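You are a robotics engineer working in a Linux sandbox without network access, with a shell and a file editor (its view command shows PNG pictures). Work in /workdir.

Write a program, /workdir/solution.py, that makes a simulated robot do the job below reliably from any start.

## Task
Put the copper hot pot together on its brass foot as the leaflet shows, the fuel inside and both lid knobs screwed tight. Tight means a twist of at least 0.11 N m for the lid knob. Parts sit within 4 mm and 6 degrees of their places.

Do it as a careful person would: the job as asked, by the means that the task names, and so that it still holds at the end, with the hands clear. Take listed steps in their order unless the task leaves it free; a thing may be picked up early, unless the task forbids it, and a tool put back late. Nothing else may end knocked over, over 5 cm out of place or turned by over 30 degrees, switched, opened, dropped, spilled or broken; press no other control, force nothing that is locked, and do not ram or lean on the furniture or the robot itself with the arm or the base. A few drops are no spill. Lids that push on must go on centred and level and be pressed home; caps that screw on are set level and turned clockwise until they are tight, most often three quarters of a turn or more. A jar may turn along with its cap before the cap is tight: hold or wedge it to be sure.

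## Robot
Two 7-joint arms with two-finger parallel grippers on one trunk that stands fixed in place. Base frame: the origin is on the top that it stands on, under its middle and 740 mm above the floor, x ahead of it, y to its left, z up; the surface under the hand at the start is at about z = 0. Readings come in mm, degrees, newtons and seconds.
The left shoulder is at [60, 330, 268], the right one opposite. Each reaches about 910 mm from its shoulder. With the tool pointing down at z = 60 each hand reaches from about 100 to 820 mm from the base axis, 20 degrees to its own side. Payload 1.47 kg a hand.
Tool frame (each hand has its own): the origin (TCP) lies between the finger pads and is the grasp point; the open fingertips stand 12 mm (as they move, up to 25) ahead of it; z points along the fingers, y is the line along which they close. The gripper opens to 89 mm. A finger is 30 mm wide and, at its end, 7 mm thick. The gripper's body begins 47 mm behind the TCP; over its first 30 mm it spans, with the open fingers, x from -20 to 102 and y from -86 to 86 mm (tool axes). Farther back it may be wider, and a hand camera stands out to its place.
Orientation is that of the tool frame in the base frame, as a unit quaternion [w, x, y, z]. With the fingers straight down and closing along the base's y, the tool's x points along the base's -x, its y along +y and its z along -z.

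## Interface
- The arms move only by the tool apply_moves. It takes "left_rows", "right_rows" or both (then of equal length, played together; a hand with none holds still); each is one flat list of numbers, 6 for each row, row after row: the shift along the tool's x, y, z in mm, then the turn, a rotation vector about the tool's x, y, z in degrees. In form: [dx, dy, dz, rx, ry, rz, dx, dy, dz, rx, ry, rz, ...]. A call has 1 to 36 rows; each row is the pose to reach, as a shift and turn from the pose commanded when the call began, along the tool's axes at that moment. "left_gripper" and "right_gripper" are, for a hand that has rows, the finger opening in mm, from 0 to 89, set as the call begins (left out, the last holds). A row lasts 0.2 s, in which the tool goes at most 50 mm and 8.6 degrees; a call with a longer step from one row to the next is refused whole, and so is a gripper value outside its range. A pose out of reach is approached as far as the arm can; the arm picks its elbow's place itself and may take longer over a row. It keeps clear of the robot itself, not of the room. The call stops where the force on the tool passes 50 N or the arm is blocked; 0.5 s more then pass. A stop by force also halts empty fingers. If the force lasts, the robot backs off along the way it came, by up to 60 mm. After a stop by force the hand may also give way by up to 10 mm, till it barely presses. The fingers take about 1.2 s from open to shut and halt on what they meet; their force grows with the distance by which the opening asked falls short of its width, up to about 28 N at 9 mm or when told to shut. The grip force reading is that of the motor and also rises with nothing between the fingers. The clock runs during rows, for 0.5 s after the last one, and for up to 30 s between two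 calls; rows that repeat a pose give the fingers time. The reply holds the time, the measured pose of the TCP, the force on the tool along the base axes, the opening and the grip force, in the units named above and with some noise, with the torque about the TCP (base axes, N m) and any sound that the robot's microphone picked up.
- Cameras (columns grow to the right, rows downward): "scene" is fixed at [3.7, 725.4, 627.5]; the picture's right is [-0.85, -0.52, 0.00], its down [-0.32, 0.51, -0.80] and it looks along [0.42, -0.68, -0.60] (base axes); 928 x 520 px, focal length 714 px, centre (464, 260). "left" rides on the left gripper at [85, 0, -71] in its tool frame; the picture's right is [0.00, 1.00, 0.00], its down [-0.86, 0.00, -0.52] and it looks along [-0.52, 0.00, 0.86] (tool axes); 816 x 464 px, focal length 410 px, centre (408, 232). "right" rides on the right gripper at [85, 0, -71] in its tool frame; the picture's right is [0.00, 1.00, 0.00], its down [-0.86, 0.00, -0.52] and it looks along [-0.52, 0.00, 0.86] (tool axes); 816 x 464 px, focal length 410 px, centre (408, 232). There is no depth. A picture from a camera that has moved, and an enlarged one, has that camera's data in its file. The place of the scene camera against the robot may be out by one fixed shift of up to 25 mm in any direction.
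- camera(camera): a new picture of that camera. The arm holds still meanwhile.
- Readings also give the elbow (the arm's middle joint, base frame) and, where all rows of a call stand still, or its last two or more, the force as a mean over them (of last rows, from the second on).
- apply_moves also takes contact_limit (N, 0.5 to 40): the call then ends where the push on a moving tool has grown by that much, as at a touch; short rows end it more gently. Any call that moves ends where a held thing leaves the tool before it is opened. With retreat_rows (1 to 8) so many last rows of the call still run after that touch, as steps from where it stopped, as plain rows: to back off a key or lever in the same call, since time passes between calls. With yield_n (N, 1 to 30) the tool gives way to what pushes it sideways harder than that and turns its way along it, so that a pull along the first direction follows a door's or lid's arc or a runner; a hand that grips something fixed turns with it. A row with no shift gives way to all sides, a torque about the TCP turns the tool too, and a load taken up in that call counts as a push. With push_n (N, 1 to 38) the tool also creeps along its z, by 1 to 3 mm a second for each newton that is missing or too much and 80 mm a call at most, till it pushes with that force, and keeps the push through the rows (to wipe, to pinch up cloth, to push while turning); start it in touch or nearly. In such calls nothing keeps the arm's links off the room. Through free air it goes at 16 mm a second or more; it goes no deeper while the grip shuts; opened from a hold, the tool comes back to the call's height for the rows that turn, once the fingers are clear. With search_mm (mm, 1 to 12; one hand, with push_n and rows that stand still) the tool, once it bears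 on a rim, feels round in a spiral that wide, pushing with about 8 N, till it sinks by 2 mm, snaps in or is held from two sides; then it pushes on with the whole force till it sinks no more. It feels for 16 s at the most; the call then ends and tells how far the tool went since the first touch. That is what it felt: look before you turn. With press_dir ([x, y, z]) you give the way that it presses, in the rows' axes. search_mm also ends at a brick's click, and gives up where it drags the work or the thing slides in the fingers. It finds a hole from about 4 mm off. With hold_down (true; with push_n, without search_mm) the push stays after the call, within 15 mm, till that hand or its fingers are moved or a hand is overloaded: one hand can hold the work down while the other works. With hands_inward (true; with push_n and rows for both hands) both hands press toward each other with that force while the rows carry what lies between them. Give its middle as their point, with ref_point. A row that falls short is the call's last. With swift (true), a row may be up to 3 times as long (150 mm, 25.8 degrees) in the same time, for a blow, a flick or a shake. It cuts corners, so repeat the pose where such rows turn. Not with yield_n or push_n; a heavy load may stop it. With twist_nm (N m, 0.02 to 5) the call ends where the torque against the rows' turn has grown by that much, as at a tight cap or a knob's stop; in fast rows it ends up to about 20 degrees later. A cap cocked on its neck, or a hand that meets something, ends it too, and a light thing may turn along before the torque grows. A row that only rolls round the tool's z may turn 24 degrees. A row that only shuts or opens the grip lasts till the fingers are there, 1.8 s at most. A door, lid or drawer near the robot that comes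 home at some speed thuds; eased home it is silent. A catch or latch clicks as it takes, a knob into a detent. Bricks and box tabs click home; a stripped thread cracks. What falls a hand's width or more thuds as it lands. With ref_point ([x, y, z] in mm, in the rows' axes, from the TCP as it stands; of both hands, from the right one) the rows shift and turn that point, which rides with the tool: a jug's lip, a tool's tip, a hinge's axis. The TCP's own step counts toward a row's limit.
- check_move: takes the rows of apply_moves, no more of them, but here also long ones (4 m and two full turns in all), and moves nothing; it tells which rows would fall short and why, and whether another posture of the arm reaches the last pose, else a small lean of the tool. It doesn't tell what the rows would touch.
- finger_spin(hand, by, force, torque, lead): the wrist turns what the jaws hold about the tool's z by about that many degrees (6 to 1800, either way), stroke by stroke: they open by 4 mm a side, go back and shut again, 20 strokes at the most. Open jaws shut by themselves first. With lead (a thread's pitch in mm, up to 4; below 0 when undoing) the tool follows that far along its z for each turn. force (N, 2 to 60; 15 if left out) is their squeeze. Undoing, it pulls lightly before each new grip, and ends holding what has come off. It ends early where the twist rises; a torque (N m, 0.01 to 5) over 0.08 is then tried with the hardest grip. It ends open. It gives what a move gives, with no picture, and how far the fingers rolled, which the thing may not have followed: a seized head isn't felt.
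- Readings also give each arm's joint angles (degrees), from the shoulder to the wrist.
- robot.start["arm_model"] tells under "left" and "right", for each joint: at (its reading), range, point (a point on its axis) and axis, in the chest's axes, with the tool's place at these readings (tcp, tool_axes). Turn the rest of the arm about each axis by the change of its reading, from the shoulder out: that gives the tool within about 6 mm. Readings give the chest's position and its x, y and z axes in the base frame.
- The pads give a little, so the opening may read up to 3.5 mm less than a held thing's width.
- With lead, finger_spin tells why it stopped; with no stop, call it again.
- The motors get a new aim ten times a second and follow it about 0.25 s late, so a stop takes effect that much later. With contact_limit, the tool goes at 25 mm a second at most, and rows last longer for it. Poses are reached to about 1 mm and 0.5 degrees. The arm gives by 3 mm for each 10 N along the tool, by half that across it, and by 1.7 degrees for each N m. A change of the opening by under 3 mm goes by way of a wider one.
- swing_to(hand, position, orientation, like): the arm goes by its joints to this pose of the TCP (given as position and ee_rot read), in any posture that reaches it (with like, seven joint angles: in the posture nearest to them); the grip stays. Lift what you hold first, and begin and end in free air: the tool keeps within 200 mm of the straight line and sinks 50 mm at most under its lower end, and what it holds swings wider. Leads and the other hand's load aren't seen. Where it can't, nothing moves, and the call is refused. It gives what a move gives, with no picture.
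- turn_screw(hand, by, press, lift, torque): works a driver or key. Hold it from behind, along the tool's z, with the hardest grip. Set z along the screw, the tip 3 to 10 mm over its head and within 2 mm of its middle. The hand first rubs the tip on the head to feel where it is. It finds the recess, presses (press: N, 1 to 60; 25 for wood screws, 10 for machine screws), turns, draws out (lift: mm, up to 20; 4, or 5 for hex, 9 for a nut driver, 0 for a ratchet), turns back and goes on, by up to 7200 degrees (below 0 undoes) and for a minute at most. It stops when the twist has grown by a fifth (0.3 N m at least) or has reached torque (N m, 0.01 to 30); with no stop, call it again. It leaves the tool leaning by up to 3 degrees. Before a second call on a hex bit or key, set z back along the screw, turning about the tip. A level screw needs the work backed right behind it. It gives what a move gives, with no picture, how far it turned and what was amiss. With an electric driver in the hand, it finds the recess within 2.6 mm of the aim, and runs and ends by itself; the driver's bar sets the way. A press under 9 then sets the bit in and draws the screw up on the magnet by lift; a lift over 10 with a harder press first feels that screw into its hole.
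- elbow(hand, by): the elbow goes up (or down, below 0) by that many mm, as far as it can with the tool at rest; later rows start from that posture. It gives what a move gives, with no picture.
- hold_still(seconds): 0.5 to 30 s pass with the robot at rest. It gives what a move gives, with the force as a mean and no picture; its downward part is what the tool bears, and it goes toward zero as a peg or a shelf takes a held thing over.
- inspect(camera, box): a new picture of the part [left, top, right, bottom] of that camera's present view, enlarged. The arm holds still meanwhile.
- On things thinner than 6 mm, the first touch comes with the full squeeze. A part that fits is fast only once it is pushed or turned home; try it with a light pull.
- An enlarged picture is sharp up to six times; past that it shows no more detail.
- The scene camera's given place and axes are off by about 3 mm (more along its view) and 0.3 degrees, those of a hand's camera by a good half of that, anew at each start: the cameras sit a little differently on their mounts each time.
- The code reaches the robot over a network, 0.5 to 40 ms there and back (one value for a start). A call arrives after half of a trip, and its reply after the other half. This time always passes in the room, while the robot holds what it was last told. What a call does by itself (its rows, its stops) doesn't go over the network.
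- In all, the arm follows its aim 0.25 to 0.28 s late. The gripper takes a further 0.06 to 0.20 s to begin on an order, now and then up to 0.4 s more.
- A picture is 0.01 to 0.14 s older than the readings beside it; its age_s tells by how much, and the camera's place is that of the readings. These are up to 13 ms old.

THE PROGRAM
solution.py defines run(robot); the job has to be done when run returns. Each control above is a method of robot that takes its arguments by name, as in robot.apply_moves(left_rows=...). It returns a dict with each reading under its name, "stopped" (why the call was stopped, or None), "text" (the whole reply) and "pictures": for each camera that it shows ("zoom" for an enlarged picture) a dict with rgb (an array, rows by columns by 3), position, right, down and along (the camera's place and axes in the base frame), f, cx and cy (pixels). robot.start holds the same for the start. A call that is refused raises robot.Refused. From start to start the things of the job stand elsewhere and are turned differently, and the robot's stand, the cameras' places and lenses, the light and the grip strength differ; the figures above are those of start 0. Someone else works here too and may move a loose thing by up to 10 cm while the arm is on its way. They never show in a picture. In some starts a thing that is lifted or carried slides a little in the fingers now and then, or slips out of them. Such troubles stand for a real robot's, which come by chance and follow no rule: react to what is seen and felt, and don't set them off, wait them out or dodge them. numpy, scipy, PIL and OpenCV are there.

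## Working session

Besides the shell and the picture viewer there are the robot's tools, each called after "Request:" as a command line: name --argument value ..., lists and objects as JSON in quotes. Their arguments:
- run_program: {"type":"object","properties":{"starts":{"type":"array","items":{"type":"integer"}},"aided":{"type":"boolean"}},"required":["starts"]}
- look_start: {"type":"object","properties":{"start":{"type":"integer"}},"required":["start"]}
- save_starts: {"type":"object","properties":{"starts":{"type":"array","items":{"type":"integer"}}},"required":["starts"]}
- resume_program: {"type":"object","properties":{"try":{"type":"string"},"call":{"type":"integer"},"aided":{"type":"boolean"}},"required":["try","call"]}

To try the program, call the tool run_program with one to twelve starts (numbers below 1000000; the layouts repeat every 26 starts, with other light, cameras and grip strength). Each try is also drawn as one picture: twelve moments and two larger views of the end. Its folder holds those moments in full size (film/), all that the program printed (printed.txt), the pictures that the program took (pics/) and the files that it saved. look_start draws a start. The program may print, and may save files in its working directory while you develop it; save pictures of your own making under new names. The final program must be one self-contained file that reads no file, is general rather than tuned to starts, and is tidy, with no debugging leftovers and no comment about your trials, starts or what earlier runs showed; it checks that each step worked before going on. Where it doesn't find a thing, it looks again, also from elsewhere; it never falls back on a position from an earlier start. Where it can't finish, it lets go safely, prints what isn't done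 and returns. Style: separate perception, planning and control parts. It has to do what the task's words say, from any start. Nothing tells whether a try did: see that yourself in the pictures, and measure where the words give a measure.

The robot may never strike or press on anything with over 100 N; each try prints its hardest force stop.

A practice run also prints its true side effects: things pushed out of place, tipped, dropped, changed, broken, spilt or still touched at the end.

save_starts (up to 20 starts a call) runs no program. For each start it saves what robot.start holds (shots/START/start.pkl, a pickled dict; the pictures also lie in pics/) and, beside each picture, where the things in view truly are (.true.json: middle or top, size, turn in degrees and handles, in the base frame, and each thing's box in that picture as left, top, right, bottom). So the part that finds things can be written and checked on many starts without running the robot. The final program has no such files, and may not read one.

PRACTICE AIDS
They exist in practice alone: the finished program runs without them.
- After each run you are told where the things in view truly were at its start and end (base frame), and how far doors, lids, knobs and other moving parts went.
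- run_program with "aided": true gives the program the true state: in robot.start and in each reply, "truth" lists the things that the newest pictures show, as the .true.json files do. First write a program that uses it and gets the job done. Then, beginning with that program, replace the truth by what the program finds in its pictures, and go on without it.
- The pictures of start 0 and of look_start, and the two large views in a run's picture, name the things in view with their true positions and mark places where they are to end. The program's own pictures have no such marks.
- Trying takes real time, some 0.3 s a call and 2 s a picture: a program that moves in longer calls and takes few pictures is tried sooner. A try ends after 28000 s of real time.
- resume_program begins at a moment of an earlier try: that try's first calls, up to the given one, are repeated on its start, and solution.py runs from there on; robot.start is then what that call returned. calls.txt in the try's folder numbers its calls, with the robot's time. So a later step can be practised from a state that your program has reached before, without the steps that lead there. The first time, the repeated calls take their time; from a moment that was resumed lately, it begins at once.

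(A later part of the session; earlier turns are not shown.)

```bash
cd /workdir && cat src/20_fit.py
```

```text
# ======================================================================================
# Perception: pictures, and fitting rims to them
# ======================================================================================

def sample(image, pixels):
    """Bilinear look-up; zero outside the picture."""
    count = pixels.size // 2
    table = np.resize((pixels - 0.5).astype(np.float32), (count // 1024 + 1, 1024, 2))
    values = cv2.remap(image, table, None, cv2.INTER_LINEAR).reshape(-1, *image.shape[2:])
    return values[:count].reshape(pixels.shape[:-1] + image.shape[2:])


def hidden_by_body(points, eye, body):
    """Which sight lines cross the body: each is cut with the cones of its profile."""
    to_body = body.pose.inverse()
    start = to_body(points)
    length = np.linalg.norm(to_body(eye) - start, axis=1, keepdims=True)
    way = (to_body(eye) - start) / length
    r0, z0 = np.array(body.shape.profile, float).T
    r1, z1 = np.roll(r0, -1), np.roll(z0, -1)
    z1 = np.where(z1 == z0, z1 + 0.01, z1)
    slope = (r1 - r0) / (z1 - z0)
    radius, growth = r0 + slope * (start[:, 2:] - z0), slope * way[:, 2:]
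    a = (way[:, :2] ** 2).sum(1, keepdims=True) - growth ** 2
    b = (start[:, :2] * way[:, :2]).sum(1, keepdims=True) - radius * growth
    c = (start[:, :2] ** 2).sum(1, keepdims=True) - radius ** 2
    hidden = np.zeros(len(points), bool)
    with np.errstate(invalid="ignore", divide="ignore"):
        for sign in (1, -1):
            t = (sign * np.sqrt(b * b - a * c) - b) / a
            share = (start[:, 2:] + t * way[:, 2:] - z0) / (z1 - z0)
            hidden |= ((t > 0.8) & (t < length) & (share >= 0) & (share <= 1)).any(1)
    return hidden


def hidden_by_boxes(points, eye, boxes):
    way = (eye - points)[:, None] + 1e-9
    low, high = ((boxes[:, i] - points[:, None]) / way for i in (0, 1))
    enter, leave = np.minimum(low, high).max(2), np.maximum(low, high).min(2)
    return ((enter < leave) & (leave > 0) & (enter < 1)).any(1)


def edge_directions(along_x, along_y, floor):
    """Edges of a colour gradient as doubled-angle vectors, whose length levels off at 1."""
    xx, yy, xy = ((a * b).sum(2) for a, b in ((along_x, along_x), (along_y, along_y), (along_x, along_y)))
    return np.dstack([xx - yy, 2 * xy]) / (xx + yy + floor ** 2)[..., None]


def doubled(normals):
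    x, y = normals[..., 0], normals[..., 1]
    return np.stack([x * x - y * y, 2 * x * y], -1)


class View:
    """A hand camera's picture, with the hand as it stood."""

    def __init__(self, picture, mount, tool, opening):
        self.rgb = picture["rgb"]
        self.focal = picture["f"]
        self.centre = np.array([picture["cx"], picture["cy"]])
        self.size = np.array(self.rgb.shape[1::-1])
        self.camera = tool @ mount
        self.tool = tool
        self.opening = opening

    def project(self, points):
        local = (points - self.camera.p) @ self.camera.R
        return self.centre + self.focal * local[..., :2] / np.maximum(local[..., 2:], 1.0)

    def scale(self, point):
        """Pixels to a millimetre at that point."""
        return self.focal / max((point - self.camera.p) @ self.camera.axis, 1.0)

    def side(self, point):
        """The azimuth from which the point is seen."""
        return azimuth(self.camera.p - point)

    def sees(self, points, bodies=()):
        pixels = self.project(points)
        seen = ((pixels > 4) & (pixels < self.size - 4)).all(1)
        to_tool = self.tool.inverse()
        seen &= ~hidden_by_boxes(to_tool(points), to_tool(self.camera.p), finger_boxes(self.opening))
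        for body in bodies:
            seen &= ~hidden_by_body(points, self.camera.p, body)
        return seen

    def silhouettes(self, bodies, margin):
        """1 where the picture shows these bodies, each taken as a drum that is wider by the margin."""
        mask = np.zeros(self.rgb.shape[:2], np.float32)
        for body in bodies:
            drum = body.pose(np.concatenate([circle(body.shape.radius + margin, z, 16) for z in (0, body.shape.height)]))
            if ((drum - self.camera.p) @ self.camera.axis > 20).all():
                cv2.fillConvexPoly(mask, cv2.convexHull(self.project(drum).astype(np.int32)), 1.0)
        return mask

    def normals(self, points, tangents):
        along = unit(self.project(points + 0.1 * tangents) - self.project(points))
        return np.stack([along[..., 1], -along[..., 0]], -1)

    @cached_property
    def tones(self):
        return cv2.GaussianBlur(np.sqrt(self.rgb.astype(np.float32) / 255), (0, 0), 1.0)

    @cached_property
    def gradient(self):
        return tuple(cv2.Sobel(self.tones, cv2.CV_32F, i, 1 - i, scale=1 / 8) for i in (1, 0))

    @cached_property
    def edge_floor(self):
        """The gradient that stands clear of this picture's grain."""
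        along_x, along_y = (g[::3, ::3] for g in self.gradient)
        return max(0.003, 2.5 * float(np.median(np.sqrt((along_x ** 2 + along_y ** 2).sum(2)))))

    @cached_property
    def directions(self):
        return edge_directions(*self.gradient, self.edge_floor)

    @cached_property
    def tint(self):
        """Each pixel's colour against the mat's."""
        logs = np.log(cv2.GaussianBlur(self.rgb.astype(np.float32), (0, 0), 1.0) + 4)
        tint = cv2.transform(logs, np.array([[-1, 1, 0], [0, 1, -1], [1 / 3, 1 / 3, 1 / 3]]))
        some = tint[::4, ::4].reshape(-1, 3)
        mat = np.array([*MAT_CHROMA, np.median(some[:, 2])])
        for window in (0.2, 0.12, 0.1):
            alike = np.linalg.norm(some[:, :2] - mat[:2], axis=1) < window
            if alike.sum() > 200:
                mat = np.median(some[alike], 0)
        return tint - mat.astype(np.float32)

    @cached_property
    def mat(self):
        """1 where the picture shows the bare mat."""
        return (np.hypot(self.tint[..., 0], self.tint[..., 1]) < 0.13).astype(np.float32)

    def nearest_edges(self, pixels, normals, reach):
        """The subpixel edge along each normal, and whether there is one."""
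        steps = np.arange(-reach - 0.25, reach + 0.26, 0.25)
        line = pixels[:, None] + steps[:, None] * normals[:, None]
        along_x, along_y = (sample(g, line) for g in self.gradient)
        nx, ny = normals[:, None, :1], normals[:, None, 1:]
        across = np.linalg.norm(along_x * nx + along_y * ny, axis=2)
        askew = np.linalg.norm(along_x * ny - along_y * nx, axis=2)
        peak = np.zeros(across.shape, bool)
        peak[:, 1:-1] = (across[:, 1:-1] >= across[:, :-2]) & (across[:, 1:-1] > across[:, 2:])
        peak &= (across > 0.7 * self.edge_floor) & (askew < 0.5 * across)
        merit = peak * np.sqrt(across) * np.exp(-0.5 * (steps / (0.7 * reach)) ** 2)
        return pixels + steps[merit.argmax(1)][:, None] * normals, peak.any(1)


def rim_points(shape):
    """Points and tangents on the shape's rims, in its own frame."""
    points, tangents = [], []
    for radius, height in shape.rims:
        angles = np.linspace(0, 360, int(np.clip(3 * radius, 48, 120)), endpoint=False)
        points.append(radius * heading(angles) + height * UP)
        tangents.append(heading(angles + 90))
    return np.concatenate(points), np.concatenate(tangents)


def visible_rims(view, shape, pose, others):
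    points, tangents = rim_points(shape)
    seen = view.sees(pose(points), [Body(shape, pose), *others])
    return points[seen], tangents[seen]


@dataclass
class Fit:
    """A fitted pose; support is the share of the rim points in sight that lie on an edge."""
    pose: Pose
    support: float
    points: int


def best_shifts(view, shape, pose, others, shifts, step, count=1):
    """Those of the shifts, a few steps apart, that best lay the rims along the picture's edges."""
    points, tangents = visible_rims(view, shape, pose, others)
    if len(points) < 12:
        return []
    thin = slice(None, None, 1 + len(points) // 160)
    points, tangents = pose(points[thin]), tangents[thin] @ pose.R.T
    blur = max(0.45 * step * view.scale(pose.p), 0.3)
    field = cv2.GaussianBlur(view.directions, (0, 0), blur)
    wanted = doubled(view.normals(points, tangents))
    scores = (sample(field, view.project(points + shifts[:, None])) * wanted).sum(2).mean(1)
    found = []
    for _ in range(count):
        best = scores.argmax()
        found.append((float(scores[best]), pose.shifted(shifts[best])))
        scores[np.linalg.norm(shifts - shifts[best], axis=1) < 2.5 * step] = -1
    return found


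class RimEdges:
    """The picture's edges next to a part's rims; tells how far a pose lies off them."""

    def __init__(self, view, shape, pose, others, reach):
        points, tangents = visible_rims(view, shape, pose, others)
        self.view, self.in_sight = view, len(points)
        self.scale = view.scale(pose(UP * shape.height))
        self.points, self.edges, self.normals = points, np.zeros((0, 2)), np.zeros((0, 2))
        if len(points):
            normals = view.normals(pose(points), tangents @ pose.R.T)
            edges, found = view.nearest_edges(view.project(pose(points)), normals, max(reach * self.scale, 1.5))
            self.points, self.edges, self.normals = points[found], edges[found], normals[found]

    def gaps(self, pose):
        return ((self.view.project(pose(self.points)) - self.edges) * self.normals).sum(1) / self.scale

    def hits(self, pose):
        return int((abs(self.gaps(pose)) < max(0.3, 0.8 / self.scale)).sum())


def refine(view, shape, pose, others, slack, frame=np.eye(3)):
    """Least-squares fit of the rims to the nearest edges.

    slack tells how freely the part may shift along, and turn about, each axis of frame.
    """
    slack = np.array(slack, float)
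    free = slack > 0
    pivot = pose(UP * shape.height)

    def moved(values):
        change = np.zeros(6)
        change[free] = values
        return pose.turned(turn(frame @ change[3:]), pivot).shifted(frame @ change[:3])

    values = np.zeros(free.sum())
    for reach in (0.9, 0.7, 0.5, 0.5):
        edges = RimEdges(view, shape, moved(values), others, reach)
        if len(edges.points) < 12:
            return Fit(pose, 0.0, edges.in_sight)
        values = least_squares(lambda v: np.r_[edges.gaps(moved(v)) / 0.12, v / slack[free]],
                               values, loss="soft_l1", max_nfev=8).x
    return Fit(moved(values), edges.hits(moved(values)) / edges.in_sight, edges.in_sight)


def best_fit(fits, pose):
    return max(fits, key=lambda fit: fit.support, default=Fit(pose, 0.0, 0))


def fit_standing(view, shape, guess, others=(), search=8.0, slack=(5, 5, 1, 0, 0, 0)):
    """Locate an upright part that stands within search of the guess."""
    step = max(search / 16, 0.5)
    wide = grid(span(search, step), span(search, step), [0])
    near = grid(span(step + 0.5, 0.5), span(step + 0.5, 0.5), span(min(2 * slack[2], 3), 1.0))
    fits = []
    for _, rough in best_shifts(view, shape, guess, others, wide, step, 3):
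        for _, close in best_shifts(view, shape, rough, others, near, 0.5):
            fits.append(refine(view, shape, close, others, slack))
    return best_fit(fits, guess)


def fit_held(view, shape, guess, others=(), search=3.0, swing=0.0):
    """Locate a part between the fingers, where it can slide along the pads and swing about them."""
    frame = view.tool.R
    pivot = view.tool(UP * (fingertip_reach(view.opening) - 5))
    shifts = grid(span(search, 0.75), span(0.75, 0.75), span(search, 0.75)) @ frame.T
    swung = [guess.turned(turn(frame[:, 1] * angle), pivot) for angle in span(swing, 3.0)]
    rough = [found for pose in swung for found in best_shifts(view, shape, pose, others, shifts, 0.75, 2)]
    rough.sort(key=lambda found: -found[0])
    return best_fit([refine(view, shape, pose, others, (3, 1, 3, 2, 4, 0), frame) for _, pose in rough[:4]], guess)


def rod_outlines(view, rod, pose, yaws, bodies):
    """For each yaw of the part: pixels and normals of its two rods' outlines, and which are in sight."""
    turns = pose.R @ turn(np.add.outer(yaws, (0, 180)).reshape(-1, 1) * UP)
    middles = np.einsum("tij,pj->tpi", turns, rod.points) + pose.p
    tangents = unit(np.gradient(middles, axis=1))
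    sideways = rod.radius * unit(np.cross(tangents, middles - view.camera.p))
    points = np.stack([middles + sideways, middles - sideways], 1).reshape(len(yaws), 2, -1, 3)
    tangents = np.stack([tangents, tangents], 1).reshape(points.shape)
    seen = view.sees(points.reshape(-1, 3), bodies).reshape(points.shape[:-1])
    return view.project(points), view.normals(points, tangents), seen


def refine_yaw(view, body, rod, others, yaw):
    """Least-squares fit of the rods' outlines to the nearest edges, from the part turned by yaw."""
    scale = view.scale(body.pose.p)
    for reach in (1.2, 0.7, 0.5):
        pixels, normals, seen = rod_outlines(view, rod, body.pose, np.array([yaw, yaw + 0.1]), [body, *others])
        (here, beside), normals = pixels[:, seen[0]], normals[0, seen[0]]
        if len(here) < 8:
            return Fit(body.pose, 0.0, len(here))
        edges, found = view.nearest_edges(here, normals, max(reach * scale, 1.5))
        gaps, rates = ((edges - here) * normals).sum(1)[found], ((beside - here) * normals).sum(1)[found] / 0.1
        change = least_squares(lambda v: np.r_[gaps - rates * v[0], v], [0.0], loss="soft_l1", f_scale=0.2 * scale).x[0]
        yaw += change
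    hits = (abs(gaps - rates * change) < max(0.4 * scale, 1.0)).sum()
    return Fit(body.pose @ upright([0, 0, 0], yaw), hits / len(here), len(here))


def fit_yaw(view, body, rod, others=(), search=90.0):
    """Turn a located part about its axis till its rods lie on the picture's edges."""
    yaws = span(search, 0.75)
    pixels, normals, seen = rod_outlines(view, rod, body.pose, yaws, [body, *others])
    agreement = (sample(view.directions, pixels) * doubled(normals)).sum(-1) * seen
    scores = agreement.sum((1, 2)) / (seen.sum((1, 2)) + len(rod.points))
    fits = []
    for _ in range(3):
        yaw = yaws[scores.argmax()]
        fits.append(refine_yaw(view, body, rod, others, yaw))
        scores[abs(yaws - yaw) < 1.4] = -1
    return max(fits, key=lambda fit: fit.support * fit.points / (fit.points + len(rod.points)))


def fit_mount(views, body, poses, others, mount):
    """The camera's pose on the hand that makes several views of one standing part agree."""
    edges = [RimEdges(view, body.shape, pose, others, 0.5) for view, pose in zip(views, poses)]
    middle = np.mean([pose.p for pose in poses], 0)
    height = body.pose.p[2] if body.pose.p[2] > 3 else 0.0

    def unpack(values):
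        return mount @ Pose(values[:3], turn(values[3:6])), Pose([*values[6:], height], body.pose.R)

    def gaps(values):
        trial, pose = unpack(values)
        for view in views:
            view.camera = view.tool @ trial
        return np.concatenate([e.gaps(pose) / 0.3 for e in edges] + [values[:6] / (0.5, 0.5, 0.5, 0.05, 0.05, 0.05)])

    values = least_squares(gaps, np.r_[np.zeros(6), middle[:2]], loss="soft_l1").x
    fitted, pose = unpack(values)
    return fitted, pose.p, 0.3 * float(np.median(abs(gaps(values))))
```

```bash
cd /workdir && cat src/30_find.py src/35_fallen.py src/40_plan.py
```

```text
# ======================================================================================
# Perception: finding parts on the table
# ======================================================================================

TABLE_LOW, TABLE_HIGH = np.array([-40.0, -560.0]), np.array([720.0, 860.0])


def likeness(view, shape, places, known):
    """How well each place shows the part's colour, and no known body, with bare mat all round it."""
    radius, height = shape.patch
    result = np.zeros(len(places))
    middles = places + height * UP
    pixels = view.project(middles)
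    near = ((pixels > 0) & (pixels < view.size)).all(1) & (np.linalg.norm(middles - view.camera.p, axis=1) < 850)
    places = places[near, None]
    pixels = view.project(places + circle(radius, height, 10))
    inside = ((pixels > 0) & (pixels < view.size)).all(2)
    colour = sample(view.tint, pixels).sum(1) / np.maximum(inside.sum(1), 1)[:, None]
    alike = np.exp(-0.5 * (((colour - shape.tint) / (0.16, 0.12, 0.3)) ** 2).sum(1))
    covered = (inside - sample(np.maximum(view.mat, view.silhouettes(known, 0)), pixels)).mean(1)
    around = sample(view.mat, view.project(places + circle(shape.radius + 9, height, 12))).mean(1)
    result[near] = alike * covered * around
    return result


def find_candidates(views, shape, known=(), tried=(), count=5):
    """Where the part may stand, apart from known bodies and tried places: (merit, pose), the likeliest first."""
    step = min(shape.radius / 3, 7)
    places = grid(*(np.arange(low, high, step) for low, high in zip(TABLE_LOW, TABLE_HIGH)), [0])
    for body in (*known, *tried):
        places = places[level_distance(places, body.pose.p) > 0.7 * (body.shape.radius + shape.radius)]
    scores = np.array([likeness(view, shape, places, known) for view in views])
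    merits = np.sort(scores, 0)[-2:].sum(0)
    search = 0.25 * shape.radius + 6
    shifts = grid(span(search, 1.5), span(search, 1.5), [0])
    candidates = []
    for _ in range(count):
        best = merits.argmax()
        if merits[best] < 0.1:
            break
        found = [found for index in np.argsort(-scores[:, best])[:2] if scores[index, best] > 0.03
                 for found in best_shifts(views[index], shape, upright(places[best]), (), shifts, 1.5)]
        if found:
            candidates.append((merits[best] * max(edges for edges, _ in found), found[0][1]))
        merits[np.linalg.norm(places - places[best], axis=1) < 1.2 * shape.radius + 8] = 0
    return sorted(candidates, key=lambda candidate: -candidate[0])


# ======================================================================================
# Perception: parts that have fallen, in any pose
# ======================================================================================

def outline_points(shape, eye, spacing):
    """Points and tangents of the creases and contour lines that the shape turns to an eye in its own frame."""
    corners = np.array(shape.profile, float)
    sides = np.roll(corners, -1, 0) - corners
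    points, tangents = [], []
    for (radius, height), before, side in zip(corners, np.roll(sides, 1, 0), sides):
        if radius > 0 and unit(before) @ unit(side) < 0.82:
            angles = np.linspace(0, 360, int(2 * np.pi * radius / spacing) + 1, endpoint=False)
            points.append(radius * heading(angles) + height * UP)
            tangents.append(heading(angles + 90))
        cosine = (radius + side[0] / side[1] * (eye[2] - height)) / np.hypot(*eye[:2]) if side[1] > 0 else 1
        if abs(cosine) < 1:
            count = int(np.linalg.norm(side) / spacing) + 1
            for outward in heading(azimuth(eye) + np.degrees(np.arccos(cosine)) * np.array([1, -1])):
                along = side[0] * outward + side[1] * UP
                points.append(radius * outward + height * UP + (np.arange(count)[:, None] + 0.5) / count * along)
                tangents.append(np.tile(unit(along), (count, 1)))
    return np.concatenate(points), np.concatenate(tangents)


def visible_outline(view, body, spacing, others=None):
    """The part of the outline that the body itself does not hide, nor the others if they are given."""
    points, tangents = outline_points(body.shape, body.pose.inverse()(view.camera.p), spacing)
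    points, tangents = body.pose(points), tangents @ body.pose.R.T
    seen = ~hidden_by_body(points, view.camera.p, body)
    points, tangents = points[seen], tangents[seen]
    seen = np.ones(len(points), bool) if others is None else view.sees(points, others)
    return points[seen], tangents[seen], len(points)


def known_edges(view, bodies):
    """Which of the picture's edges the known bodies account for."""
    known = np.zeros_like(view.directions)
    for body in bodies:
        points, tangents, _ = visible_outline(view, body, 0.7, [other for other in bodies if other is not body])
        width = int(1.2 * view.scale(body.middle)) + 2
        for pixel, direction in zip(view.project(points).astype(int), doubled(view.normals(points, tangents))):
            cv2.circle(known, pixel.tolist(), width, direction.tolist(), -1)
    return (view.directions * known).sum(2) > 0.5 * np.linalg.norm(view.directions, axis=2)


class Evidence:
    """Several views of a place, and how well a part's outline lies on their edges."""

    def __init__(self, views, shape, others):
        self.views, self.shape, self.others = views, shape, others
        self.known = [known_edges(view, others)[..., None].astype(np.float32) for view in views]
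        self.fields = []

    def blur(self, place, length):
        """Spread the edges over this length; in a coarse search those of other parts count less."""
        doubt = np.float32(np.interp(length / self.shape.size, (0.01, 0.025), (0, 0.6)))
        edges = [view.directions * (1 - doubt * known) for view, known in zip(self.views, self.known)]
        self.fields = [cv2.GaussianBlur(field, (0, 0), max(length * view.scale(place), 0.5))
                       for view, field in zip(self.views, edges)]

    def scores(self, body, shifts, turns=None, others=None):
        """The score of the body after each of the shifts and turns about its middle."""
        total = np.zeros(len(shifts))
        for view, field in zip(self.views, self.fields):
            points, tangents, whole = visible_outline(view, body, self.shape.size / 5, others)
            wanted = doubled(view.normals(points, tangents))
            offsets = points - body.middle if turns is None else (points - body.middle) @ turns.transpose(0, 2, 1)
            pixels = view.project(offsets.astype(np.float32) + (body.middle + shifts[:, None]).astype(np.float32))
            total += np.einsum("spk,pk->s", sample(field, pixels), wanted) / ((len(points) + whole) / 2 + 15)
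        return total / len(self.views)

    def support(self, body):
        """The share of the outline that lies on edges; less if the part's colour is not there."""
        hits, count, tints = 0, 0, []
        faces = body.pose(self.shape.faces)
        for view in self.views:
            points, tangents, _ = visible_outline(view, body, self.shape.size / 15, self.others)
            if len(points):
                reach = max(0.7 * view.scale(body.middle), 1.0)
                hits += view.nearest_edges(view.project(points), view.normals(points, tangents), reach)[1].sum()
                count += len(points)
            tints += list(sample(view.tint, view.project(faces))[view.sees(faces, [body, *self.others])])
        off_colour = np.linalg.norm((np.median(tints, 0) - self.shape.tint)[:2]) if tints else 1
        return Fit(body.pose, hits / (count + 20) * np.interp(off_colour, (0.25, 0.45), (1, 0)), count)


def sphere(count):
    """Unit vectors spread evenly over all directions."""
    heights = np.linspace(1, -1, count)
    return np.sqrt(1 - heights ** 2)[:, None] * heading(137.508 * np.arange(count)) + heights[:, None] * UP


def lying_at(shape, middle, axis):
    axes = turn_between(UP, unit(axis + [1e-6, 0, 0]) * (-1 if shape.reversible and axis[2] < 0 else 1))
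    return Body(shape, Pose(middle - shape.height / 2 * axes[:, 2], axes))


def rough_poses(evidence, place, reach):
    """For each direction of the part's axis, its best places within reach: (score, body) pairs."""
    shape, others = evidence.shape, evidence.others
    step = shape.size / 6
    top = max([0] + [body.top for body in others]) + shape.size
    middles = [*place[:2], 0] + grid(span(reach, step), span(reach, step), np.arange(shape.height / 2, top, 1.5 * step))
    middles = middles[(level_distance(middles, place) < reach) & (clearance(middles, others) < shape.size)]
    bare, alike = 0, 0
    for view in evidence.views:
        window, pixels = (int(shape.size * view.scale(place)) + 1,) * 2, view.project(middles)
        colour = np.exp(-0.5 * (((view.tint - shape.tint) / (0.22, 0.15, 0.4)) ** 2).sum(2)).astype(np.float32)
        bare = np.maximum(bare, sample(cv2.blur(view.mat, window), pixels))
        alike += sample(cv2.blur(colour, window), pixels) / len(evidence.views)
    merits = alike * (bare < 0.9)
    middles = middles[np.argsort(-merits)[:min(np.count_nonzero(merits > 0.1), 6000)]]
    evidence.blur(place, 0.5 * step)
    found = []
    for axis in sphere(140) if len(middles) else ():
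        body = lying_at(shape, middles.mean(0), axis)
        chosen = middles[middles[:, 2] + body.bottom - body.middle[2] > -step]
        if len(chosen):
            scores = evidence.scores(body, chosen - body.middle)
            found += [(scores[index], lying_at(shape, chosen[index], axis)) for index in np.argsort(-scores)[:2]]
    return found


def improved(evidence, body, spread, random):
    """The best of many poses round the body's that do not sink into anything, and its score."""
    shape = body.shape
    for _ in range(2):
        changes = random.normal(0, spread, (300, 6)) * np.linspace(0, 1, 300)[:, None] ** 0.5
        shifts, turns = changes[:, :3], turn(np.degrees(1.5 * changes[:, 3:] / shape.size))
        skins = (body.pose(shape.skin[::3]) - body.middle) @ turns.transpose(0, 2, 1) + body.middle + shifts[:, None]
        sunk = np.maximum(-clearance(skins, evidence.others).min(1) - 1.5 - spread, 0)
        scores = evidence.scores(body, shifts, turns, evidence.others) - 0.03 * sunk
        best = scores.argmax()
        body = lying_at(shape, body.middle + shifts[best], turns[best] @ body.pose.axis)
    return scores[best], body


def fit_fallen(views, shape, place, reach, others):
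    """Locate a part that rests in any pose within reach of the place, from several views."""
    evidence, random = Evidence(views, shape, others), np.random.default_rng(0)
    found = rough_poses(evidence, place, reach) if len(views) > 1 else []
    for keep, spread in ((30, 0.1), (15, 0.065), (8, 0.04), (4, 0.025), (3, 0.013), (2, 0.007), (2, 0.004)):
        evidence.blur(place, 0.6 * spread * shape.size)
        bodies = [body for _, body in sorted(found, key=lambda entry: -entry[0])]
        alike = [body for body in bodies if body.pose.axis @ bodies[0].pose.axis > 0]
        flipped = [body for body in bodies if body not in alike]       # these share much of the outline
        found = [improved(evidence, body, spread * shape.size, random) for body in alike[:keep] + flipped[:keep]]
    fits = [evidence.support(body) for _, body in found]
    return max(fits, key=lambda fit: (fit.support - 0.42) * fit.points, default=Fit(upright(place), 0.0, 0))


# ======================================================================================
# Planning: the steps, the free room, grasps and paths
# ======================================================================================

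@dataclass(frozen=True)
class Step:
    shape: Shape
    base: Shape             # the part that carries it
    seat: float             # height of its underside over that part's


KNOB_STEP = Step(KNOB, LID, 9.5)
STEPS = (
    Step(CUP, FOOT, 6), Step(TABLET, CUP, 3), Step(STAND, FOOT, 6), Step(BOWL, STAND, 50),
    Step(CHIMNEY, BOWL, 62.3), Step(LID, BOWL, 50.2), KNOB_STEP, KNOB_STEP, Step(DAMPER, CHIMNEY, 62))


@dataclass(frozen=True)
class Grip:
    """How an upright part is taken to the pot."""
    width: float            # of the part where the fingers close on it
    tips: float             # height of the fingertips on the part
    floor: float = 2.0      # the lowest that the corner of a leaning finger may go
    lean: float = 20.0      # the most that the hand may lean
    offset: float = 0.0     # of the hand from the part's axis, along the closing line

    @property
    def open(self):
        return self.width + 16


GRIPS = {
    CUP: Grip(52, 12, floor=10.5), TABLET: Grip(39, 10.5), STAND: Grip(5, 42, offset=43),
    BOWL: Grip(41, 63.5, floor=63, lean=10), CHIMNEY: Grip(42.5, 52), LID: Grip(59, 20, floor=19.5, lean=10),
    KNOB: Grip(25, 10, lean=0), DAMPER: Grip(16, 17, floor=14.5)}


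@dataclass(frozen=True)
class Hold:
    """How a part in any pose can be taken: the fingers close on this point of its section."""
    width: float
    radius: float
    height: float
    endwise: bool = False   # they close along its axis, not across it


HOLDS = {
    CUP: (Hold(52, 0, 14), Hold(7.3, 22.4, 16), Hold(22, 20, 11, endwise=True)),
    TABLET: (Hold(39, 0, 9), Hold(17.4, 10, 8.7, endwise=True)),
    STAND: (Hold(5, 43, 48), Hold(5, 43, 10), Hold(58, 42, 29, endwise=True)),
    BOWL: (Hold(44, 0, 73), Hold(4, 78, 50)),
    CHIMNEY: (Hold(44.4, 0, 35), Hold(42, 0, 58), Hold(47.5, 0, 12), Hold(70, 19, 35, endwise=True)),
    LID: (Hold(59, 0, 27), Hold(9, 72, 5.5, endwise=True)),
    KNOB: (Hold(25, 0, 15), Hold(25, 3, 12.5, endwise=True)),
    DAMPER: (Hold(16, 0, 25), Hold(46, 0, 9.5))}

YAWS = np.arange(-180.0, 180.0, 15.0)
CLEARANCE = 16.0                            # of the hand and its load over what they pass
APPROACH = 90.0                             # the last, straight part of the way to a fallen part
TRUNK_ZONE = 260.0                          # nearer than this, the trunk is in the way of a leaning hand
WRIST_BACK, WRIST_INWARD = 247.0, 76.0      # from the TCP to the wrist's middle
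LEANS = grid(np.arange(-50, 40, 5), (0, -35, 35))       # leans and rolls that the hand can take at the table


def tool_yaw(pose):
    return azimuth(pose.R[:, 1]) + 90


@lru_cache
def hand_points(opening, dense=False):
    """Points on the fingers, the palm, the camera and the wrist, in the tool frame."""
    tip, inner = fingertip_reach(opening), opening / 2
    backs = (0, 5, 10, 15, 22, 30, 38, tip + 47) if dense else (0, 15, 38, tip + 47)
    outside = [(inner + np.interp(back, (0, 15, 38, tip + 47), (8, 15, 30, 42)), tip - back) for back in backs]
    inside = [(inner, tip - back) for back in (backs if dense else (0,))]
    across = span(15.5, 7.75 if dense else 15.5)
    fingers = [(x, side * y, z) for x in across for side in (1, -1) for y, z in inside + outside]
    palm, camera = grid((-38, 0, 38), (-50, -17, 17, 50), [-77]), grid((55, 80, 106), (-20, 20), [-55])
    return np.concatenate([fingers, palm, camera, circle(50, -150, 8), circle(60, 40 - WRIST_BACK, 8)])


def envelope(shape):
    """Points under a part and round its top."""
    levels = ((0.3, 0), (0.7, 0), (1.05, 0), (1.05, shape.height))
    return np.concatenate([circle(share * shape.radius, height, 12) for share, height in levels])


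class Room:
    """How high things may stand at each place: unknown ones as high as no picture saw past them."""
    CELL, CEILING, MARGIN = 8.0, 280.0, 8.0

    def __init__(self):
        axes = [np.arange(low, high, self.CELL) for low, high in zip(TABLE_LOW, TABLE_HIGH)]
        self.cells = grid(*axes, [0]).reshape(len(axes[0]), len(axes[1]), 3)
        self.unseen = np.full(self.cells.shape[:2], self.CEILING)
        self.heights = self.unseen
        self.far_edge = TABLE_HIGH[0]       # of the mat; a wall may stand behind it

    def carve(self, view, bodies):
        """A sight line that ends on the mat or on a known body has run through free air."""
        clear = np.maximum(cv2.medianBlur(view.mat, 5), view.silhouettes(bodies, 12))
        for height in np.arange(0, self.CEILING, 20):
            free = sample(clear, view.project(self.cells + height * UP)) > 0.99
            self.unseen[free] = np.minimum(self.unseen[free], height)
        self.heights = cv2.dilate(self.unseen, np.ones((3, 3)))
        self.far_edge = self.cells[self.heights == 0][:, 0].max(initial=560)

    def depths(self, points, bodies):
        """How far each point lies under the top of what stands at its place."""
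        index = np.round((points[:, :2] - TABLE_LOW) / self.CELL).astype(int)
        tops = self.heights[tuple(np.clip(index, 0, np.array(self.heights.shape) - 1).T)]
        for body in bodies:
            over = level_distance(points, body.middle) < body.half_width + self.MARGIN
            if over.any():
                tops = np.maximum(tops, over * body.top)
        return tops - points[:, 2]

    def risk(self, points, bodies):
        """0 for points in free air, about 1 where several of them would hit something."""
        beyond = points[:, 0].max() - self.far_edge
        return float(np.clip(self.depths(points, bodies), 0, 15).sum()) / 60 + ramp(beyond, -50, -25)

    def free_places(self, shape, bodies):
        """Places on the mat that can take the part, and the room that is left round it at each."""
        free = np.array([self.depths(self.cells.reshape(-1, 3), bodies) <= 0], np.uint8).reshape(self.heights.shape)
        room = cv2.distanceTransform(np.pad(free, 1), cv2.DIST_L2, 5)[1:-1, 1:-1] * self.CELL - shape.size
        fits = room > min(25, room.max() - 8)
        return self.cells[fits], room[fits]


class Scene:
    """What stands where."""

    def __init__(self):
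        self.room = Room()
        self.loose = []         # parts that are still to be fitted, where they were last seen
        self.built = []         # the pot so far, from the foot up

    def part(self, shape):
        return next(body for body in self.built if body.shape is shape)

    def others(self, body=None):
        return [other for other in self.loose + self.built if other is not body]

    def around(self, place, body=None):
        return [other for other in self.others(body) if level_distance(other.middle, place) < 150 + other.shape.size]

    def near(self, body):
        return self.around(body.middle, body)

    def hides(self, point, eye):
        return any(hidden_by_body(point[None], eye, body)[0] for body in self.around(point))

    def knobs(self):
        return [body for body in self.built if body.shape is KNOB]

    def seats(self, step):
        """Where the step's part may go; the yaw of a knob's seat points away from the chimney."""
        base = self.part(step.base).pose
        if step.shape is KNOB:
            return [upright(base(STUD_CIRCLE * heading(side)) + step.seat * UP, base.yaw + side) for side in (0, 180)]
        return [upright(base.p + step.seat * UP, base.yaw)]

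    def free_studs(self):
        return [seat for seat in self.seats(KNOB_STEP)
                if all(level_distance(seat.p, knob.pose.p) > 30 for knob in self.knobs())]

    def is_on_stud(self, knob):
        """Whether a knob may have caught the thread, so that it would drag the lid along."""
        seat = Body(KNOB, self.seat(KNOB_STEP, knob.middle))
        return level_distance(knob.middle, seat.middle) < 7 and abs(knob.middle[2] - seat.middle[2]) < 8

    def target(self, step):
        """The seat, drawn a little toward the foot's axis so that errors do not add up."""
        seat = self.seats(step)[0].p
        inward = (self.part(FOOT).pose.p - seat) * (1, 1, 0)
        return seat + unit(inward) * min(0.6 * np.linalg.norm(inward), 0.8)

    def seat(self, step, place):
        return min(self.seats(step), key=lambda seat: level_distance(seat.p, place))

    def is_seated(self, step, body):
        """Whether the part is on its seat; the tablet need only be in its cup."""
        seat = self.seat(step, body.pose.p).p
        play, height = (6 if step.shape is TABLET else 3.3), (1 if step.shape is KNOB else 2.5)
        over = body.pose.p[2] - seat[2]
        return level_distance(body.pose.p, seat) < play and -2.8 < over < height and body.pose.tilt < 4.5


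def ramp(value, easy, limit):
    return np.maximum(0.0, (value - easy) / (limit - easy)) ** 2


def strain(shoulder, places, axes):
    """0 for tool poses that the arm takes with ease, 1 about at its limits."""
    x, y, z = (places - WRIST_BACK * axes[..., 2] - shoulder).T
    stretch = np.hypot(np.hypot(x, y) - WRIST_INWARD, z)
    twist = abs(wrap(90 + np.degrees(np.arctan2(axes[..., 1, 1], axes[..., 0, 1]) - np.arctan2(y, x))))
    points = places[..., None, :] + hand_points(40) @ np.swapaxes(axes, -1, -2)
    own, other = (level_distance(points, shoulder * (1, side, 1)).min(-1) for side in (1, -1))
    crowding = ramp(own, 120, 70) + ramp(other, 140, 95)
    return ramp(stretch, 560, 650) + ramp(stretch, 165, 134) + ramp(twist, 120, 172) + crowding


def grasp_pose(shape, pose, yaw, lean=0.0):
    """The tool's pose round an upright part."""
    grip, axes = GRIPS[shape], tool_down(yaw, lean)
    tips = max(grip.tips, grip.floor + 15 * abs(np.sin(np.radians(lean))))
    return Pose(pose.p + tips * UP + grip.offset * axes[:, 1] - fingertip_reach(grip.width) * axes[:, 2], axes)


def hold_poses(body, hold):
    """Places and axes of the tool, from about above, that close on a part in any pose, and how
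    far off the middle of the pads each has it."""
    around, swing, side = grid(YAWS + azimuth(body.pose.R[2]), np.radians(YAWS), (1, -1)).T
    outward, along = (heading(around + by) @ body.pose.R.T for by in (0, 90))
    axis = np.broadcast_to(body.pose.axis, outward.shape)
    closing, third = (axis, outward) if hold.endwise else (outward, axis)
    closing, approach = side[:, None] * closing, np.cos(swing)[:, None] * third + np.sin(swing)[:, None] * along
    usable = (approach[:, 2] < -0.6) & (abs(closing[:, 2]) < 0.65) & ((side > 0) | (hold.radius > 0))
    axes = np.stack([np.cross(closing, approach), closing, approach], -1)[usable]
    contacts = body.pose(hold.height * UP) + hold.radius * outward[usable]
    pads = grid((0, -8, 8), [0], (-11, -5))
    places = contacts - np.einsum("nij,pj->pni", axes, pads + fingertip_reach(hold.width) * UP)
    off_centre = np.linalg.norm(pads - pads[0], axis=1).repeat(len(axes))
    return places.reshape(-1, 3), np.tile(axes, (len(pads), 1, 1)), off_centre


def righting(axes_in_hand):
    """The hand's axes that stand a part most nearly upright, and a cost for the tilt that is left."""
    options = np.array([tool_down(0, lean) @ turn([roll, 0, 0]) for lean, roll in LEANS])
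    tilts = np.degrees(np.arccos(np.clip(axes_in_hand @ options[:, 2].T, -1, 1)))
    costs = 0.002 * tilts + 0.025 * np.maximum(tilts - 10, 0) + abs(LEANS) @ (0.001, 0.012)
    return options[costs.argmin(-1)], costs.min(-1)


def scraping(points, bodies):
    """0 for points clear of the bodies and the table, growing as more of them touch."""
    return 0.25 * np.clip(1.5 - clearance(points, bodies), 0, 3).sum(-1)


def viewpoint(point, distance, yaw):
    """The tool pose that has the point in the middle of the picture at that distance."""
    axes = tool_down(yaw)
    return Pose(point - axes @ CAMERA_MOUNT(distance * UP), axes)


def close_view(body, yaw):
    """A tool pose that shows the whole part, and the near side of a wide one."""
    point = np.array([*body.middle[:2], body.top]) + max(body.shape.radius - 45, 0) * heading(yaw)
    return viewpoint(point, max(190, 3 * body.shape.radius), yaw)


def line_path(start, goal, step=45.0, turn_step=8.0):
    rotation = rotation_vector(goal.R @ start.R.T)
    count = int(max(1, np.ceil(np.linalg.norm(goal.p - start.p) / step), np.ceil(np.linalg.norm(rotation) / turn_step)))
    return [Pose(start.p + share * (goal.p - start.p), turn(share * rotation) @ start.R)
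            for share in np.arange(1, count + 1) / count]


def even_path(poses, step, turn_step=8.0):
    """The way through these poses, in even steps."""
    fine = [pose for a, b in zip(poses, poses[1:]) for pose in line_path(a, b, step / 8, turn_step / 8)]
    path, last = [], poses[0]
    for pose, following in zip(fine, fine[1:]):
        ahead = last.inverse() @ following
        if np.linalg.norm(ahead.p) > step or np.linalg.norm(rotation_vector(ahead.R)) > turn_step:
            path.append(pose)
            last = pose
    return path + fine[-1:]


def arc_path(shoulder, start, goal, wrist, step=45.0, turn_step=7.5):
    """Poses that go round the arm's base, turning the wrist the way that stays in its range.

    wrist is about how far the hand is turned, at the start, from pointing its camera outward.
    """
    ends = []
    for pose, near in ((start, wrist), (goal, 0.0)):
        bearing = azimuth(pose.p - shoulder)
        yaw = bearing + near + wrap(tool_yaw(pose) - bearing - near)
        lean = rotation_vector(tool_down(yaw).T @ pose.R)
        ends.append([level_distance(pose.p, shoulder), bearing, pose.p[2], yaw, *lean])
    first, last = np.array(ends)
    change = abs(last - first)
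    length = np.linalg.norm([change[0], max(first[0], last[0]) * np.radians(change[1]), change[2]])
    count = int(max(1, np.ceil(length / step), np.ceil((change[3] + np.linalg.norm(change[4:])) / turn_step)))
    bounds = (max(start.p[0], goal.p[0], shoulder[0] + 390), np.inf)
    return [Pose([*np.minimum((shoulder + radius * heading(bearing))[:2], bounds), z], tool_down(yaw) @ turn(lean))
            for radius, bearing, z, yaw, *lean in np.linspace(first, last, count + 1)[1:]]


def route(shoulder, start, goal, wrist, room, points, bodies):
    """An arc to the goal, raised so that these points of the tool frame pass over everything."""
    arc = [start, *arc_path(shoulder, start, goal, wrist)]
    height = CLEARANCE + max(pose.p[2] + room.depths(pose(points), bodies).max() for pose in arc)
    raised = [pose.shifted(max(height - pose.p[2], 0) * UP) for pose in arc]
    return line_path(start, raised[0]) + raised[1:] + line_path(raised[-1], goal)


def low_route(shoulder, start, goal, wrist, room, points, bodies):
    """A way for a load that goes round things rather than over them, so that it has not far to fall."""
    arc = [start, *arc_path(shoulder, start, goal, wrist, 12.0, 4.0)]
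    places, axes = np.array([pose.p for pose in arc]), np.array([pose.R for pose in arc])
    offsets = np.einsum("tij,pj->tpi", axes, points)
    sideways = unit(np.cross(UP, goal.p - start.p))
    phase = np.linspace(0, np.pi, len(arc))[:, None]
    options = []
    for bow, wave in product(span(160, 32), span(50, 25)):
        way = places + (bow * np.sin(phase) + wave * np.sin(2 * phase)) * sideways
        swept = way[:, None] + offsets
        needed = way[:, 2] + room.depths(swept.reshape(-1, 3), bodies).reshape(len(arc), -1).max(1) + CLEARANCE
        steps = np.linalg.norm(np.diff(way[:, :2], axis=0, prepend=way[:1, :2]), axis=1)
        apart = abs(np.subtract.outer(steps.cumsum(), steps.cumsum()))
        way[:, 2] = (needed - 4 * np.maximum(apart - 12, 0)).max(1)
        effort = strain(shoulder, way, axes).max()
        effort += ramp(swept[..., 0].max() - room.far_edge, -50, -25)
        options.append((steps @ (way[:, 2] + offsets[..., 2].min(1)) + 4000 * effort + abs(bow) + abs(wave), way))
    way = min(options, key=lambda option: option[0])[1]
    return even_path([start, *map(Pose, way, axes), goal], 30.0)
```

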